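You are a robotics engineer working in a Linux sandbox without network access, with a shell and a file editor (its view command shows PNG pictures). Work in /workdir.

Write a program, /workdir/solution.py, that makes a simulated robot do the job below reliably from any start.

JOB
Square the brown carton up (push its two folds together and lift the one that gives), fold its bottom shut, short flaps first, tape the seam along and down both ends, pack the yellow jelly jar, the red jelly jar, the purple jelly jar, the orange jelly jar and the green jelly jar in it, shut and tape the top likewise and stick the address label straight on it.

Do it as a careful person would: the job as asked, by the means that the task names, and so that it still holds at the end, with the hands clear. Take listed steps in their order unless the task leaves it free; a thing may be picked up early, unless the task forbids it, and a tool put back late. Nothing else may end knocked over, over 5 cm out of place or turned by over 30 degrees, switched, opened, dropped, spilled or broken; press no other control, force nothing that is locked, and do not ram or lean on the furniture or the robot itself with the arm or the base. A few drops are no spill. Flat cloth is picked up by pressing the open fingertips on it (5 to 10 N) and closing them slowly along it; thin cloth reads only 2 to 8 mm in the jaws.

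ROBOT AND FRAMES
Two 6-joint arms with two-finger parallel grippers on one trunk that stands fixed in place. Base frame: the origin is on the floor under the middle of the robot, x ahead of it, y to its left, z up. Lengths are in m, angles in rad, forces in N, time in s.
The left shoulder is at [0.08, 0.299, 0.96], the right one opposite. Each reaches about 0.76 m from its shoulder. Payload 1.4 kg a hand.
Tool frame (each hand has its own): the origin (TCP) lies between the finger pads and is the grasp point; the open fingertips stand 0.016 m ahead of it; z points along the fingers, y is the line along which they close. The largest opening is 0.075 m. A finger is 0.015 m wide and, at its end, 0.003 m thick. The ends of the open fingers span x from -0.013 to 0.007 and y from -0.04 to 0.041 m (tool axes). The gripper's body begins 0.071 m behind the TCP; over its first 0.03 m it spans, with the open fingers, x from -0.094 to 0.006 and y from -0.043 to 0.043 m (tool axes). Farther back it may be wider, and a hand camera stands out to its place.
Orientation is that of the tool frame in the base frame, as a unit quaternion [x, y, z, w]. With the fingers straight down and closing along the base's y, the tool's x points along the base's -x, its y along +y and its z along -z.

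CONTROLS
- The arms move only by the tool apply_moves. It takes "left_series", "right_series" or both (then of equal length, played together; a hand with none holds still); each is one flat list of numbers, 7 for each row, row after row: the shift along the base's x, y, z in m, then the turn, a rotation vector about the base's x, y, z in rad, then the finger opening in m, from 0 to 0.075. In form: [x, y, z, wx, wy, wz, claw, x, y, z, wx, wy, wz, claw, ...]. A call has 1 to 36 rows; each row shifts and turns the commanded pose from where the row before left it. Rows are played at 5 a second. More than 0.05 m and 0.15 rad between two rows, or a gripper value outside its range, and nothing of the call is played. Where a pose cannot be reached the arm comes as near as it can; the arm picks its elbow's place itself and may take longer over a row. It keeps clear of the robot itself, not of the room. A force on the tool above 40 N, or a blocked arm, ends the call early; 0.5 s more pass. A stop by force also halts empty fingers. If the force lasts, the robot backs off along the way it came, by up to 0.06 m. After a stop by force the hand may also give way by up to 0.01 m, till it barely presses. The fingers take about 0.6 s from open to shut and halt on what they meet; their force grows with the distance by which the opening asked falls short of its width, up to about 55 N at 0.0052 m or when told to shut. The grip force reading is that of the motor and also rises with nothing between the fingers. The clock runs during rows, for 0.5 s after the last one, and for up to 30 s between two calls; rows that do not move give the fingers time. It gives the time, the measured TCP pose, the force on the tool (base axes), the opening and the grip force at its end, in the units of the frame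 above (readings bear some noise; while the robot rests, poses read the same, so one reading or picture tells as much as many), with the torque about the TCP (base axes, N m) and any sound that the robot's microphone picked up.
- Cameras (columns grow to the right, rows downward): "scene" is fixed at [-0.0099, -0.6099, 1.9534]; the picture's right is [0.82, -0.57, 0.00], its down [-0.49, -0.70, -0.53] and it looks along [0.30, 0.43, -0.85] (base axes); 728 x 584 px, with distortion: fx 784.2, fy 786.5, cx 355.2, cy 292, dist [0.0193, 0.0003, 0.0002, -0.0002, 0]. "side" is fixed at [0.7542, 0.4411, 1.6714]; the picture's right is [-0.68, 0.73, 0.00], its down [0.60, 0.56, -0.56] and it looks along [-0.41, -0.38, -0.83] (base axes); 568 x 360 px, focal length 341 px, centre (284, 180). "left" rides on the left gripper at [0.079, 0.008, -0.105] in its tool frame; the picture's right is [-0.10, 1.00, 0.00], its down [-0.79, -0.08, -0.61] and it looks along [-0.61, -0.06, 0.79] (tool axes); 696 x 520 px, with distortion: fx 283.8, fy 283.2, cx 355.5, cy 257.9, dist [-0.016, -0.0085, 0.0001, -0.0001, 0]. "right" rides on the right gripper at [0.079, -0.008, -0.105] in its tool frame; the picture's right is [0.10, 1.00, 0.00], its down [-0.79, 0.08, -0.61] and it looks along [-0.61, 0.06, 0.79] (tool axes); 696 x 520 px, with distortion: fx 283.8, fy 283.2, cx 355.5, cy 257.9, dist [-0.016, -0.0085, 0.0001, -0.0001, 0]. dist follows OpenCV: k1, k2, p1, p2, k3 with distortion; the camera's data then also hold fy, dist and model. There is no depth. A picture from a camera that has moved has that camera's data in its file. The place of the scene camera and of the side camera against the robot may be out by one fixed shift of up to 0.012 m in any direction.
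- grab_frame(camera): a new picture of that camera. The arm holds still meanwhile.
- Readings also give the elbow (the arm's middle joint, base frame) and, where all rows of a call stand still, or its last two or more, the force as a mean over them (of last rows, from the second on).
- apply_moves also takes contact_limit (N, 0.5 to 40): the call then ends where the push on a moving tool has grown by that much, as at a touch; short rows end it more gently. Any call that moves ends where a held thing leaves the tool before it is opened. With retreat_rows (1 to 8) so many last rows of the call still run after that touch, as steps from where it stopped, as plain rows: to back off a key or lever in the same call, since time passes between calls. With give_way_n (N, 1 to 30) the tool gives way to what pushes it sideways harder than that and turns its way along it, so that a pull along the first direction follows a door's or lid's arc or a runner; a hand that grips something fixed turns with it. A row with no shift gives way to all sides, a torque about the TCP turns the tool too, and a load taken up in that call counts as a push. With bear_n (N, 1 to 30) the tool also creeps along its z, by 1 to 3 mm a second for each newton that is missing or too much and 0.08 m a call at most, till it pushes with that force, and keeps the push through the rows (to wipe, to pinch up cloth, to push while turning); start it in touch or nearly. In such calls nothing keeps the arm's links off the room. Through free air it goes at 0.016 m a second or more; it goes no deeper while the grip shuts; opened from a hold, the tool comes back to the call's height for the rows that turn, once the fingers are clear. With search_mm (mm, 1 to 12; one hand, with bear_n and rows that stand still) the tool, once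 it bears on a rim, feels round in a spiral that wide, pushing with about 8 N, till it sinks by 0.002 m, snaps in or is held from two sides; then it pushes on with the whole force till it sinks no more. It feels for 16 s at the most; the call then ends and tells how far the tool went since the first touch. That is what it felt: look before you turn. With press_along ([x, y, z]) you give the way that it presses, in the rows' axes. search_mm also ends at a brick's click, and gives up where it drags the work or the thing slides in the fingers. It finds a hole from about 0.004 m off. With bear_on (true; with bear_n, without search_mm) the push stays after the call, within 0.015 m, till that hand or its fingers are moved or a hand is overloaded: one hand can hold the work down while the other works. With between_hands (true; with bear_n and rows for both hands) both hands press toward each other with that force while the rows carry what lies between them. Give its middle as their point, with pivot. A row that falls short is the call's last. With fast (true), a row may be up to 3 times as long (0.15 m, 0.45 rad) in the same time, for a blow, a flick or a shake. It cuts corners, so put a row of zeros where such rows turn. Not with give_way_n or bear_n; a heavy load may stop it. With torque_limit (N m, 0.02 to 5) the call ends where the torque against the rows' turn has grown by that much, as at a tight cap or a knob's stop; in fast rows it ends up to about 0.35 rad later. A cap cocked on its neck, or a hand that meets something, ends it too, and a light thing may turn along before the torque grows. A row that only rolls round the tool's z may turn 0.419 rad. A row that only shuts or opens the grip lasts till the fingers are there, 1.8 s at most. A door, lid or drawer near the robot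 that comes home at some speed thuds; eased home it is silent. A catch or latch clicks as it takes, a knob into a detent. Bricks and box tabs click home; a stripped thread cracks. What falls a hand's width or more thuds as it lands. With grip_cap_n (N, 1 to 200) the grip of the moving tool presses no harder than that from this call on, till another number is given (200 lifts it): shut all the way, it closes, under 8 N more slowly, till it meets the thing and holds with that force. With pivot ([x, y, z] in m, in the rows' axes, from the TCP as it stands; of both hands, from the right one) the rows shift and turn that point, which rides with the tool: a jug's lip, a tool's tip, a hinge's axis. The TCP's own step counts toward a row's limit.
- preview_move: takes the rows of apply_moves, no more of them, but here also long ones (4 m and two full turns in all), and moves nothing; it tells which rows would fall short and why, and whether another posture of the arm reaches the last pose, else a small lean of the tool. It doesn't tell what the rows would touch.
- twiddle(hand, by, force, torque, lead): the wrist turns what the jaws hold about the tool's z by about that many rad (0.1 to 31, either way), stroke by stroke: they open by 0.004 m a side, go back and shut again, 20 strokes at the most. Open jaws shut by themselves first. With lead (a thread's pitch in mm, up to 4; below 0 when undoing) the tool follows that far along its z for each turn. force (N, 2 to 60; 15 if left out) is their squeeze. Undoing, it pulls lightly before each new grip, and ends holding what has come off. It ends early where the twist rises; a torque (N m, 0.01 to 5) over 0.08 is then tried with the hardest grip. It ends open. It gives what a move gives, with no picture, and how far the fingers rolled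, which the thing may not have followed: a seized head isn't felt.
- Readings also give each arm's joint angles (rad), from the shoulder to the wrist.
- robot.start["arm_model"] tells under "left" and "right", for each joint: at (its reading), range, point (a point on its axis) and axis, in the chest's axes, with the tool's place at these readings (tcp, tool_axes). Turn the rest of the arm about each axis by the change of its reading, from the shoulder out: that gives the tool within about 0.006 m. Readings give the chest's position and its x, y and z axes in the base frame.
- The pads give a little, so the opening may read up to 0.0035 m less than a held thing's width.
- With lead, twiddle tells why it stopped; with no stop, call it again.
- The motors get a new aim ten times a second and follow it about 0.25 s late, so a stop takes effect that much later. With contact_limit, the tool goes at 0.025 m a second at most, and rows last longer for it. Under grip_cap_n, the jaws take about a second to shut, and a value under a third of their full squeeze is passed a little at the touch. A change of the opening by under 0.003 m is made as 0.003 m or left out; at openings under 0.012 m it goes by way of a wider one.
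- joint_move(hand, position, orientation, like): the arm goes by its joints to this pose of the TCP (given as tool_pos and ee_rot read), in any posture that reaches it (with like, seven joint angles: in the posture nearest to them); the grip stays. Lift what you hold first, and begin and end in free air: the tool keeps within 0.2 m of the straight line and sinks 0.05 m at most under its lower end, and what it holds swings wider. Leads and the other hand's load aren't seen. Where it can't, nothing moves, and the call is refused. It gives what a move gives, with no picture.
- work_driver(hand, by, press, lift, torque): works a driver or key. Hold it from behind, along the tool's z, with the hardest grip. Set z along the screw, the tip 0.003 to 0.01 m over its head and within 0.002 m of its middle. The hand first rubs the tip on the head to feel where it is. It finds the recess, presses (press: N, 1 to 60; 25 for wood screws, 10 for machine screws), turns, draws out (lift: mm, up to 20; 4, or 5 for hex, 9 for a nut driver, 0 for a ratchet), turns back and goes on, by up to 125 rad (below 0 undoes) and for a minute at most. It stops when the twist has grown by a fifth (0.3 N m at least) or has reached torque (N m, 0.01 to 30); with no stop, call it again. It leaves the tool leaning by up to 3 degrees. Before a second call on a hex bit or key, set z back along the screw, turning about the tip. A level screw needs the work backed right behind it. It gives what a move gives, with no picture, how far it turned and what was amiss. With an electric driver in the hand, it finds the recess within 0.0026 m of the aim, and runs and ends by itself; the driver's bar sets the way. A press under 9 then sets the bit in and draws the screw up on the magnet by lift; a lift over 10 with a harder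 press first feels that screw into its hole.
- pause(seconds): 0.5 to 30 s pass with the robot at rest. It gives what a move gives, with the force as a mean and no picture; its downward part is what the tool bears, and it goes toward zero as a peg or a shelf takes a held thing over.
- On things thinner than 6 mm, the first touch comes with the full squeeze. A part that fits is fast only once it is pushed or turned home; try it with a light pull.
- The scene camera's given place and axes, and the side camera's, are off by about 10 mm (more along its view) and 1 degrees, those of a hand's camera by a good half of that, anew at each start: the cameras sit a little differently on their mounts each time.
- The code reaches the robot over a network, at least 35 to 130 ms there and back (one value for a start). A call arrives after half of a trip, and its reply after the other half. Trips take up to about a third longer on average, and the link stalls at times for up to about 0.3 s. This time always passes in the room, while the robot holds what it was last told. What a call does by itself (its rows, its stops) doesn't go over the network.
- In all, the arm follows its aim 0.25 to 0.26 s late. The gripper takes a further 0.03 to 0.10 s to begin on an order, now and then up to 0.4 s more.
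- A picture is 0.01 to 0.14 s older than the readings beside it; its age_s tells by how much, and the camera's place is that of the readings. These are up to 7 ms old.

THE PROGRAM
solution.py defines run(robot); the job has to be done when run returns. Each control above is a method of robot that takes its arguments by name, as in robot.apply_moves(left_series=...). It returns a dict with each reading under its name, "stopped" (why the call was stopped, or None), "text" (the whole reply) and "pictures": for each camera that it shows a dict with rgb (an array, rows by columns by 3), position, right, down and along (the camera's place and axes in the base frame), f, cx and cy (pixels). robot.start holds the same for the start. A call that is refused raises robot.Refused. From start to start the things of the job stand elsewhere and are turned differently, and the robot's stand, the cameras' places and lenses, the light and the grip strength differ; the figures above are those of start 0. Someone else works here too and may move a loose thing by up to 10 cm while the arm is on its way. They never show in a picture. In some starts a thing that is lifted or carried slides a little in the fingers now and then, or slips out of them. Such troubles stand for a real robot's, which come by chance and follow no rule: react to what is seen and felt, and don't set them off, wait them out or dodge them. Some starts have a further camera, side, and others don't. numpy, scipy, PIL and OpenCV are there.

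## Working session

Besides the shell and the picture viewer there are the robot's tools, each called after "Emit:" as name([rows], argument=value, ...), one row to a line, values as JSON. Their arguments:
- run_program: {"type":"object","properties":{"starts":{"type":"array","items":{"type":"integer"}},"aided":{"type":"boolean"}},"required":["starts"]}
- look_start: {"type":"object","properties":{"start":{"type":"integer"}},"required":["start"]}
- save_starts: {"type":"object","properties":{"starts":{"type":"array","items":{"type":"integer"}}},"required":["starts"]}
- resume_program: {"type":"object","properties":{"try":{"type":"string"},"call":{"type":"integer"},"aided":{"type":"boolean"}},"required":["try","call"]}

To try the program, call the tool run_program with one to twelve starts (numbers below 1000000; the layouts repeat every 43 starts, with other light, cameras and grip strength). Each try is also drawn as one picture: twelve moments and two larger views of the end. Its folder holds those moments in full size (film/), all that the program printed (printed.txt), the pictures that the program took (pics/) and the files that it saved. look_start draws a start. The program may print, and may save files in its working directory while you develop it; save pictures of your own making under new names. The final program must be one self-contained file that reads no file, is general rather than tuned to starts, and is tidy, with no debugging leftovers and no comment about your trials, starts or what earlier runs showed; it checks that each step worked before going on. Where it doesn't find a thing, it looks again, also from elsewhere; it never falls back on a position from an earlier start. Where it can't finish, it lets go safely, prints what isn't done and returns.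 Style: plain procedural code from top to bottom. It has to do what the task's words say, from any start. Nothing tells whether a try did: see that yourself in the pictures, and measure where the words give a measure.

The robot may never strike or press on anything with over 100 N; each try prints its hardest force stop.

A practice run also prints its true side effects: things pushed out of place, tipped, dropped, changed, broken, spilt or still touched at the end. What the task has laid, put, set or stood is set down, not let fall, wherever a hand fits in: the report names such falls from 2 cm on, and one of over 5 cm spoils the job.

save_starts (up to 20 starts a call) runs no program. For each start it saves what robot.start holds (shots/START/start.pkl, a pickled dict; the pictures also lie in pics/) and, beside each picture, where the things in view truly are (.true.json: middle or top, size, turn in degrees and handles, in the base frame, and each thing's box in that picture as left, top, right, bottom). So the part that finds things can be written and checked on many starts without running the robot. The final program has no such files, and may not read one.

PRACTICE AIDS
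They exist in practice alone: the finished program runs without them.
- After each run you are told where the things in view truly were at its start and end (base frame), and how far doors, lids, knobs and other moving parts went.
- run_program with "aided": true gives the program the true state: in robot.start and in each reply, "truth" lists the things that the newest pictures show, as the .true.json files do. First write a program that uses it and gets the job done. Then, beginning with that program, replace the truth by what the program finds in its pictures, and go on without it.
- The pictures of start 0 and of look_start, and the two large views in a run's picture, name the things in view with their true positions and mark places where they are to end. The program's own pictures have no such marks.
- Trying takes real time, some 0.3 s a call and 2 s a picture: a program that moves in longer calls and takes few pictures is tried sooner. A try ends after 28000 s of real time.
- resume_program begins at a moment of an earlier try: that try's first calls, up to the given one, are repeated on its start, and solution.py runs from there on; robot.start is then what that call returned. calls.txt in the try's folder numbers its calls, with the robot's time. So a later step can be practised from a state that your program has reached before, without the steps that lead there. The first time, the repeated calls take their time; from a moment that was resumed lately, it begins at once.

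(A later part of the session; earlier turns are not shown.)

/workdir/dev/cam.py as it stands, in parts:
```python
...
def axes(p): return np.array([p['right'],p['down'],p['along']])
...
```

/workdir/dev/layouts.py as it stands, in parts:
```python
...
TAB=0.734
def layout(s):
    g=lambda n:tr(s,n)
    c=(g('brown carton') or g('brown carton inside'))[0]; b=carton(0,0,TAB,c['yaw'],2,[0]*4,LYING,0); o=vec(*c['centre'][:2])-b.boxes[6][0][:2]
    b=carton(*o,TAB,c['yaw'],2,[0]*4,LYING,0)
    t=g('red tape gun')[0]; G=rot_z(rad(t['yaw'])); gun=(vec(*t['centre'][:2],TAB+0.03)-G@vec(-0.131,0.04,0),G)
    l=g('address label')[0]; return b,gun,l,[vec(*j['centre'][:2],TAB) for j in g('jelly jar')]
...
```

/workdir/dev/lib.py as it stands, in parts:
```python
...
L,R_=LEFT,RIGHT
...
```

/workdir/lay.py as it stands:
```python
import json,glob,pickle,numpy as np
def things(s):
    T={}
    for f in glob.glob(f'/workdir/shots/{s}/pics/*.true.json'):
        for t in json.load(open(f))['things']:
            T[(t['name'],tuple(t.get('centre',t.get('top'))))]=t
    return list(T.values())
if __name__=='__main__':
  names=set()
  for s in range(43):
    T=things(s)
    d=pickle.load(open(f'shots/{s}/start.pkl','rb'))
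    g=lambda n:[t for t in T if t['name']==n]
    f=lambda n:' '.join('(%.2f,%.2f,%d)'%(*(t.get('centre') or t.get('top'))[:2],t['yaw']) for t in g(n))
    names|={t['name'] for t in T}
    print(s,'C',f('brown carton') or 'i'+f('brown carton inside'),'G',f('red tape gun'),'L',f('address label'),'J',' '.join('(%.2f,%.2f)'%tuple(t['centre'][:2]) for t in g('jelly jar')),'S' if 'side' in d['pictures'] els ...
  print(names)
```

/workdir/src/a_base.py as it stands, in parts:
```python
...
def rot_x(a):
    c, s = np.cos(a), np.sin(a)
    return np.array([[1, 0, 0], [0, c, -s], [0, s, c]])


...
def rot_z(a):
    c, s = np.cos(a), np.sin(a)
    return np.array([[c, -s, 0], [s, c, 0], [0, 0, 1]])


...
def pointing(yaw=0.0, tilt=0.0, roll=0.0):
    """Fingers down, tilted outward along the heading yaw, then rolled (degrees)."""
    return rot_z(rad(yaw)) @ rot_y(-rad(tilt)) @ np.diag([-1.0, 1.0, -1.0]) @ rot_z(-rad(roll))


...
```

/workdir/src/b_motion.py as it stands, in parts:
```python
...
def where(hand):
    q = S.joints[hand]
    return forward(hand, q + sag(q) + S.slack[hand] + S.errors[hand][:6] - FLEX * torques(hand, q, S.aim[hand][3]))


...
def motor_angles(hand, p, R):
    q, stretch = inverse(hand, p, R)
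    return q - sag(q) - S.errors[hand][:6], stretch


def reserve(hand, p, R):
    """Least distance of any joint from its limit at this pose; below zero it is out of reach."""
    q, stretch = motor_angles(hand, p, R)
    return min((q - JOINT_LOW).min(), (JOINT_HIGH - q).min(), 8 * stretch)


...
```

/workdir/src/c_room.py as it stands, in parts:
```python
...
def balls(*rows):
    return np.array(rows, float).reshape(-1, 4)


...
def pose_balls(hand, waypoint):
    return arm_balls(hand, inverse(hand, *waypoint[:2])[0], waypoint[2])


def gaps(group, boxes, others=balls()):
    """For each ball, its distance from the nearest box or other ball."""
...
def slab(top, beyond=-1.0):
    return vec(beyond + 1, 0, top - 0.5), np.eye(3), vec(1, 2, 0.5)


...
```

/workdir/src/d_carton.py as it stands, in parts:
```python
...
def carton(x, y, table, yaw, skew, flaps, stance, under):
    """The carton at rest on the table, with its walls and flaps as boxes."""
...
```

```bash
cd /workdir
cat > src/g_plan.py <<'E'


# ---------------------------------------------------------------- choosing poses

def frame(middle, axes):
    return SimpleNamespace(middle=middle, axes=axes)


def on(base, tip, R, claw=0.0, push=(0, 0, 0)):
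    """A waypoint in a frame such as the carton's: the fingertips' place, the hand's axes, its opening and its push."""
    R = base.axes @ R
    return base.middle + base.axes @ tip - R @ TIP, R, claw, np.r_[base.axes @ push, 0, 0, 0]


def tip_in(base, hand):
    p, R = where(hand)
    return (p + R @ TIP - base.middle) @ base.axes


def backed(waypoint, by):
    p, R, claw, _ = waypoint
    return p - by * R[:, 2], R, claw, NO_PUSH


def thing_boxes(*but):
    return [box for name, known in S.things.items() if name not in but for box in known.boxes]


def spare(hand, waypoints, boxes=(), others=balls()):
    """How well the arm fits at these poses: 1 is amply, below 0 not at all."""
    least = min(min(reserve(hand, *w[:2]) for w in waypoints) / 0.12, 1)
    if least < 0:
        return least - 10
    group = np.array([pose_balls(hand, w) for w in waypoints])
    room = gaps(group, [*boxes, *ROBOT_BOXES, slab(S.table - 0.003), slab(S.table + 0.3, BACK + 0.03)], others + (0, 0, 0, 0.01))
    return min(least, (room / np.minimum(0.4 * group[..., 3], 0.01)).min())


def choose(options, worth, enough=0.8):
    """The first option that is good enough, or else the best one, with its worth."""
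    best = (None, -np.inf)
    for option in options:
        value = worth(option)
        if value > best[1]:
            best = (option, value)
        if value >= enough:
            break
    return best
E
cat > /tmp/c.py <<'E'
import sys; sys.path.insert(0,'/workdir/dev')
from layouts import *
S.table=TAB; S.errors={h:np.zeros(12) for h in HANDS}; S.held={h:balls() for h in HANDS}; S.things={}
def ground(box):
    A=rot_z(rad(box.yaw+90)); m=box.boxes[6][0]; return frame(vec(*m[:2],box.table)+A@vec(-WALL/2,-HALF_LENGTH,0),A)
def pin(g,t): return [on(g,(-0.0735,0.085,0.004),pointing(0,t,-90))]
def push(g,h,t): return [on(g,(-0.0635,-0.177,0.005),pointing(h,t,-90))]+[on(g,(-0.0635,-0.01-0.145*np.cos(rad(a)),max(0.003,-0.006+0.145*np.sin(rad(a)))),pointing(h,t,-90)) for a in (0,60,110)]
def grip(b,t,a,u):
    R=b.axes@rot_x(-rad(a))@pointing(180,t,0); return [(b.middle+b.axes@vec(0.075*np.cos(rad(b.skew))+u,0.075*np.sin(rad(b.skew))+0.002,0.06),R,0.05,NO_PUSH)]
if __name__=='__main__':
  for yaw in (-60,-75,-90,-105,-118):
    print('yaw',yaw,' y=',np.arange(0.14,-0.21,-0.04).round(2))
    for x in (0.38,0.41,0.44,0.47,0.5,0.53):
        o=''
        for y in np.arange(0.14,-0.21,-0.04):
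            A=rot_z(rad(yaw+90)); m=vec(x,y,0)-A[:,0]*0.0505; b=carton(*m[:2],TAB,yaw,2,[0]*4,LYING,0); g=ground(b)
            t,l=choose((33,42,50,26),lambda t:spare(L,pin(g,t)))
            ht,r=choose([(h,t) for h in (90,75,60,105) for t in (42,34,50)],lambda o:spare(R_,push(g,*o),[],pose_balls(L,pin(g,t)[0])))
            m2=m+A[:,1]*0.022; b2=carton(*m2[:2],TAB,yaw,45,[0]*4,LYING,0)
            gr,q=choose([(t,a,0.03) for a in (20,30,40) for t in (40,25,55)],lambda o:spare(R_,[w:=grip(b2,*o)[0],backed(w,0.04)]))
            f=lambda v:'+' if v>=0.8 else 'o' if v>0.2 else '-'
            o+=f' {f(l)}{f(r)}{f(q)}{ht[0]:<3}'
        print(x,o)
E
python3 /tmp/c.py
```

```text
yaw -60  y= [ 0.14  0.1   0.06  0.02 -0.02 -0.06 -0.1  -0.14 -0.18]
0.38  --+105 --+105 --+105 --+105 --o105 --o105 ---105 -o-105 -+-90 
0.41  o-+105 o-+105 o-+105 o-+105 o-+105 o-o105 ---105 ---90  ---75 
0.44  +-+90  +-+105 +o+105 +o+105 +-+90  +-+90  ---90  ---75  ---60 
0.47  +-+75  +-+90  +-+90  +-+90  +-+75  +-+75  ---75  ---60  ---60 
0.5  +-+75  +-+75  +-+75  +-+75  +-+75  o-+60  ---60  ---60  ---60 
0.53  +-+60  +-+60  +-+60  +-+60  +-+60  --+60  --o60  ---60  ---60 
yaw -75  y= [ 0.14  0.1   0.06  0.02 -0.02 -0.06 -0.1  -0.14 -0.18]
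0.38  --+105 --+105 --+105 --+105 --o105 ---105 ---105 ---105 ---105
0.41  +-+105 +-+105 +-+105 +-+105 o-+105 --o105 --o105 ---105 ---105
0.44  +-+105 +-+105 +o+105 +o+105 +o+105 +-+105 +-o105 --+105 -+-105
0.47  +-+105 +-+105 +-+105 +o+105 +-+105 +-+105 +-+105 o-+105 -+-90 
0.5  +-+90  +-+105 +-+105 +-+105 +-+105 +-+105 +-+105 o-+90  -+o75 
0.53  +-+90  +-+90  +-+90  +-+105 +-+105 +-+90  +-+90  -o+75  -o+75 
yaw -90  y= [ 0.14  0.1   0.06  0.02 -0.02 -0.06 -0.1  -0.14 -0.18]
0.38  +--105 +-o105 +-o105 +-o105 ---105 --o105 ---105 ---105 ---105
0.41  +-+105 +-+105 +-+105 +-+105 +-+105 o-o105 ---105 ---105 ---105
0.44  +-+105 +-+105 +-+105 +-+105 +-+105 +-+105 +--105 +-o105 o--105
0.47  +o+105 +-+105 +-+105 +-+105 +-+105 +-+105 +-+105 +-+105 +-+105
0.5  +o+105 +o+105 +-+105 +-+105 +-+105 +-+105 +-+105 +-+105 +-+105
0.53  +o+105 +o+105 +o+105 +-+105 +-+105 +-+105 +-+105 +-+105 +-+105
yaw -105  y= [ 0.14  0.1   0.06  0.02 -0.02 -0.06 -0.1  -0.14 -0.18]
0.38  +--105 +--105 +--105 +--105 +--105 o--105 ---105 ---105 ---105
0.41  +--105 +--105 +--105 +-o105 +--105 +-o105 +--105 o-o105 ---105
0.44  +oo105 +oo105 +oo105 +o+105 +o+105 +-o105 +-+105 +-o105 +--105
0.47  +o+105 +o+105 +o+105 +o+105 +o+105 +o+105 +-+105 +-+105 +-o105
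0.5  +o+105 +o+105 +o+105 +o+105 +o+105 +o+105 +o+105 +-+105 +-+105
0.53  +o+105 +o+105 +o+105 +o+105 +o+105 +o+105 +o+105 +o+105 +o+105
yaw -118  y= [ 0.14  0.1   0.06  0.02 -0.02 -0.06 -0.1  -0.14 -0.18]
0.38  o--90  +--75  +--90  +--105 +--105 +--105 +--90  o--90  ---90 
0.41  +--105 +--105 +--105 +--105 +--105 +--105 +--105 +--105 +-o105
0.44  +--105 +--105 +--105 +--105 +--105 +-o105 +-+105 +-o105 +-+105
0.47  +--105 +-o105 +-+105 +-+105 +-+105 +-+105 +-+105 +-+105 +-+105
0.5  ++-105 +++105 +o+105 +o+105 +o+105 +o+105 +o+105 +o+105 +o+105
0.53  +++105 +++105 +o+105 +o+105 +o+105 +o+105 +o+105 +o+105 +o+105
```

```bash
cd /workdir && cat >> dev/lib.py <<'E'
def why(hand,ws,boxes=(),others=balls()):
    "per waypoint: reserve(joint) and least gaps in mm (ball index)"
    o=[]
    for w in ws:
        q,st=motor_angles(hand,*w[:2]); m=np.minimum(q-JOINT_LOW,JOINT_HIGH-q); g=pose_balls(hand,w); s=f'r{reserve(hand,*w[:2]):.2f}j{m.argmin() if m.min()<8*st else "S"}'
        for n,a in (('T',([slab(S.table)],balls())),('R',(ROBOT_BOXES,balls())),('B',(boxes,balls())),('O',([],others))):
            d=gaps(g,*a)
            if d.min()<0.02: k=(d/np.minimum(0.4*g[:,3],0.01)).argmin(); s+=f' {n}{d[k]*1000:.0f}#{k}'
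        o.append(s)
    return ' | '.join(o)
E
cat > /tmp/d.py <<'E'
exec(open('/tmp/c.py').read().split("if __name__")[0])
for x,y,yaw in ((0.449,0.099,-88),(0.45,0.0,-90),(0.5,0.0,-90),(0.45,0.05,-70),(0.45,-0.05,-110)):
    A=rot_z(rad(yaw+90)); m=vec(x,y,0)-A[:,0]*0.0505; b=carton(*m[:2],TAB,yaw,2,[0]*4,LYING,0); g=ground(b)
    print(x,y,yaw,why(L,pin(g,33)))
    for h,t in ((90,42),(105,34)): print('  ',why(R_,push(g,h,t),[],pose_balls(L,pin(g,33)[0])))
E
python3 /tmp/d.py
```

```text
0.449 0.099 -88 r0.53j2 T1#36
   r0.81j4 T1#36 | r0.82j4 T-1#36 | r0.87j4 | r0.98j4 O-6#25
   r0.94j4 T2#36 | r0.94j4 T0#36 | r0.78j3 | r0.56jS O4#24
0.45 0.0 -90 r0.89j2 T1#36
   r0.80j4 T1#36 | r0.80j4 T-1#36 | r0.81j4 | r0.91j4 O-10#24
   r0.91j3 T2#36 | r0.95j4 T0#36 | r0.70j3 | r0.80j3 O3#24
0.5 0.0 -90 r1.01j2 T1#36
   r0.80j4 T1#36 | r0.80j4 T-1#36 | r0.81j4 | r0.89j4 O-6#25
   r0.76j3 T2#36 | r0.81j3 T0#36 | r0.58j3 | r0.62jS O4#24
0.45 0.05 -70 r0.96j4 T1#36
   r0.52j3 T1#36 | r0.60j3 T-1#36 | r0.50j3 | r0.77j3 O-15#24
   r0.39j3 T2#36 | r0.45j3 T0#36 | r0.28j3 | r0.41j3 O4#24
0.45 -0.05 -110 r0.77j2 T1#36
   r0.40j2 T1#36 R-15#25 | r0.40j2 T-1#36 R-8#25 | r0.55j2 | r0.84j2 O2#24
   r0.58j2 T2#36 R5#25 | r0.59j2 T0#36 R12#25 | r0.81j2 | r1.06j4 O8#24
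```

```bash
cd /workdir && python3 -c "
import lay,numpy as np
for s in (17,3,13,33,41,20):
  c=[t for t in lay.things(s) if t['name']=='brown carton'][0]
  for t in lay.things(s):
    if 'carton' in t['name'] and s in(17,3): print(s,t['name'][13:],np.round(np.array(t['centre'])-c['centre'],3),t['size'],t.get('range',''),t.get('now',''))
" | cut -c1-150; grep -h '^#' runs/020*/log.txt | cut -c1-150 | head -16; grep -h '^#' runs/030*/log.txt | cut -c1-170 | head -2
```

```text
17  [0. 0. 0.] [0.22, 0.101, 0.004]  
#1 [3] L[0.299 0.123 0.881] e[-1 3 1] r1 F[1 -1 1] o0 g41 R[0.331 -0.223 0.881] e[1 -3 1] r1 F[-1 0 1] o0 g41 C[0.445 0.085 0.742] y-90 t0 bb:0 bw:178
#2 [6] L[0.3 0.073 0.757] e[1 3 1] r0 F[-2 2 2] o0 g41 R[0.336 -0.203 0.752] e[1 -2 1] r1 F[0 -1 1] o0 g41 C[0.445 0.085 0.742] y-90 t0 bb:0 bw:178 fb
#3 [6] settle L[0.299 0.069 0.756] e[0 -1 0] r0 F[0 1 0] o0 g41 R[0.336 -0.201 0.751] e[1 0 0] r1 F[-1 0 0] o0 g41 C[0.445 0.085 0.742] y-90 t0 bb:0 b
#4 [8] L[0.314 0.068 0.756] e[-2 -2 1] r0 F[0 1 1] o0 g41 C[0.445 0.085 0.742] y-90 t0 bb:0 bw:178 fb:0 lb:0 lw:2 rb:-0 rw:2
#5 [9] L[0.314 0.068 0.753] e[-2 -2 1] r0 F[-1 3 2] o0 g41 C[0.445 0.085 0.742] y-90 t0 bb:0 bw:178 fb:0 lb:0 lw:2 rb:-0 rw:2
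#6 [11] L[0.312 0.069 0.749] e[-4 -1 -3] r1 F[-3 -1 18] o0 g41 C[0.445 0.085 0.742] y-90 t0 bb:0 bw:178 fb:-0 lb:0 lw:2 rb:-0 rw:2
#8 [14] R[0.338 -0.18 0.749] e[3 -1 0] r0 F[0 0 1] o0 g41 C[0.445 0.085 0.742] y-90 t0 bb:0 bw:178 fb:-0 lb:0 lw:2 rb:-0 rw:2
#9 [15] R[0.337 -0.175 0.75 ] e[2 4 0] r1 F[0 -5 -1] o0 g40 L[0.313 0.067 0.75 ] e[-4 -3 -2] r1 F[-3 4 19] o0 g41 C[0.445 0.085 0.742] y-90 t0 bb:0 bw
#10 [16] R[0.335 -0.174 0.756] e[0 2 -2] r1 F[0 -8 -2] o0 g41 C[0.445 0.085 0.742] y-90 t0 bb:-0 bw:177 fb:-0 lb:0 lw:3 rb:-0 rw:3
#11 [17] R[0.336 -0.173 0.772] e[1 1 -1] r1 F[0 -8 -1] o0 g41 C[0.445 0.085 0.742] y-90 t0 bb:-0 bw:171 fb:-0 lb:0 lw:9 rb:-0 rw:9
#12 [19] R[0.336 -0.168 0.791] e[1 0 -2] r1 F[0 -10 0] o0 g41 C[0.445 0.085 0.742] y-90 t0 bb:-0 bw:163 fb:-0 ft:0 lb:0 lw:17 rb:-0 rw:17
#13 [20] R[0.335 -0.157 0.817] e[0 0 1] r1 F[-2 -8 2] o0 g41 C[0.445 0.085 0.742] y-90 t1 bb:0 bw:152 fb:1 ft:0 lb:0 lw:28 rb:0 rw:28
#14 [22] R[0.331 -0.139 0.841] e[-4 4 4] r3 F[-1 -7 2] o0 g41 C[0.445 0.085 0.744] y-90 t3 bb:-0 bw:140 fb:2 ft:0 lb:-0 lw:40 rb:0 rw:40
#15 [24] R[0.329 -0.115 0.864] e[-6 10 10] r4 F[2 -6 2] o0 g40 C[0.445 0.085 0.744] y-90 t3 bb:-0 bw:127 fb:3 ft:-0 lb:-0 lw:53 rb:1 rw:53
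#19 [26] R[0.332 -0.125 0.856] e[-3 -1 1] r1 F[1 -2 1] o0 g41 C[0.445 0.085 0.743] y-90 t2 bb:-0 bw:133 fb:2 ft:-0 lb:-0 lw:47 rb:1 rw:47
#20 [29] R[0.335 -0.182 0.854] e[0 3 -1] r0 F[-2 1 -1] o0 g41 C[0.445 0.085 0.742] y-90 t0 bb:-1 bw:163 fb:-0 ft:0 lb:-0 lw:17 rb:1 rw:17
#25 [36] R[0.328 -0.217 0.868] e[-2 3 -2] r0 F[0 1 -1] o0 g41 C[0.445 0.085 0.742] y-90 t0 bb:-0 bw:135 fb:-0 ft:0 lb:-0 lw:45 rb:-2 rw:45
#26 [38] L[0.314 0.068 0.752] e[-2 -2 0] r0 F[-1 1 1] o0 g40 C[0.445 0.085 0.742] y-90 t0 bb:-0 bw:135 fb:-0 ft:0 lb:-0 lw:45 rb:-2 rw:45Traceback (most recent call last):
  File "<string>", line 6, in <module>
    if 'carton' in t['name'] and s in(17,3): print(s,t['name'][13:],np.round(np.array(t['centre'])-c['centre'],3),t['size'],t.get('range',''),t.get('now',''))
                                                                                      ~^^^^^^^^^^
KeyError: 'centre'
```

```bash
cd /workdir && python3 -c "
import lay,numpy as np,collections
D=collections.defaultdict(list)
for s in range(43):
  c=[t for t in lay.things(s) if t['name']=='brown carton' and 'centre' in t]
  if not c: continue
  c=c[0]; a=np.radians(c['yaw']); A=np.array([[np.cos(a),-np.sin(a),0],[np.sin(a),np.cos(a),0],[0,0,1]])
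  for t in lay.things(s):
    if 'carton' in t['name'] and 'centre' in t: D[t['name'][13:]].append(np.r_[(np.array(t['centre'])-c['centre'])@A,t['size']])
for k,v in D.items(): print(k,len(v),np.round(np.mean(v,0),4))
print([t for t in lay.things(17) if 'now' in t][:2])
"
```

```text
Traceback (most recent call last):
  File "<string>", line 9, in <module>
    if 'carton' in t['name'] and 'centre' in t: D[t['name'][13:]].append(np.r_[(np.array(t['centre'])-c['centre'])@A,t['size']])
                                                                                                                     ~^^^^^^^^
KeyError: 'size'
```

```bash
cd /workdir && python3 -c "
import lay,numpy as np,collections
D=collections.defaultdict(list)
for s in range(43):
  c=[t for t in lay.things(s) if t['name']=='brown carton' and 'centre' in t]
  if not c: continue
  c=c[0]; a=np.radians(c['yaw']); A=np.array([[np.cos(a),-np.sin(a),0],[np.sin(a),np.cos(a),0],[0,0,1]])
  for t in lay.things(s):
    if 'carton' in t['name'] and 'centre' in t and 'size' in t: D[t['name'][13:]].append(np.r_[(np.array(t['centre'])-c['centre'])@A,t['size']])
for k,v in D.items(): print(k,len(v),np.round(np.mean(v,0),4))
print([t for t in lay.things(17) if 'now' in t][:2])
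"
```

```text
 40 [0.    0.    0.    0.22  0.101 0.004]
[{'name': 'brown carton right bottom flap', 'centre': [0.36, -0.1, 0.744], 'handles': [[0.33, -0.076, 0.744]], 'moves': 'turns', 'axis': [0.0, 1.0, -0.03], 'pivot': [0.398, -0.1, 0.744], 'now': -0.0, 'shut_open': [90.0, 0.0]}, {'name': 'brown carton right wall', 'centre': [0.445, -0.1, 0.744], 'moves': 'turns', 'axis': [-1.0, 0.0, 0.0], 'pivot': [0.445, -0.025, 0.743], 'now': 2.0, 'shut_open': [90.0, 0.0]}]
```

```bash
cd /workdir && python3 -c "
import lay,numpy as np,collections
D=collections.defaultdict(list)
for s in range(43):
  c=[t for t in lay.things(s) if t['name']=='brown carton' and 'centre' in t]
  if not c: continue
  c=c[0]; a=np.radians(c['yaw']); A=np.array([[np.cos(a),-np.sin(a),0],[np.sin(a),np.cos(a),0],[0,0,1]])
  for t in lay.things(s):
    if 'carton' in t['name'] and 'pivot' in t: D[t['name'][13:]].append(np.r_[(np.array(t['centre'])-c['centre'])@A,(np.array(t['pivot'])-c['centre'])@A])
for k,v in sorted(D.items()): print(k,len(v),np.round(np.mean(v,0),4))
"
```

```text
back bottom flap 34 [ 0.1499 -0.0888  0.009   0.1499 -0.0506  0.009 ]
back top flap 5 [0.1496 0.0892 0.0088 0.1496 0.0512 0.0088]
back wall 19 [1.499e-01 2.000e-04 8.900e-03 2.599e-01 6.000e-04 6.800e-03]
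front bottom flap 12 [ 0.0001 -0.0889  0.      0.0001 -0.0507  0.    ]
front top flap 7 [0.0003 0.0888 0.0001 0.0001 0.0505 0.0001]
left bottom flap 11 [-0.0348 -0.085   0.0061 -0.0349 -0.0468  0.0061]
left top flap 8 [-0.0353  0.0849  0.0063 -0.0352  0.0466  0.0061]
left wall 11 [-0.0351  0.      0.0061  0.04   -0.0001  0.007 ]
right bottom flap 31 [ 0.185  -0.0847  0.002   0.185  -0.0466  0.002 ]
right top flap 3 [0.1846 0.0855 0.002  0.1843 0.0476 0.0013]
right wall 17 [0.185  0.0006 0.0019 0.11   0.0003 0.001 ]
```

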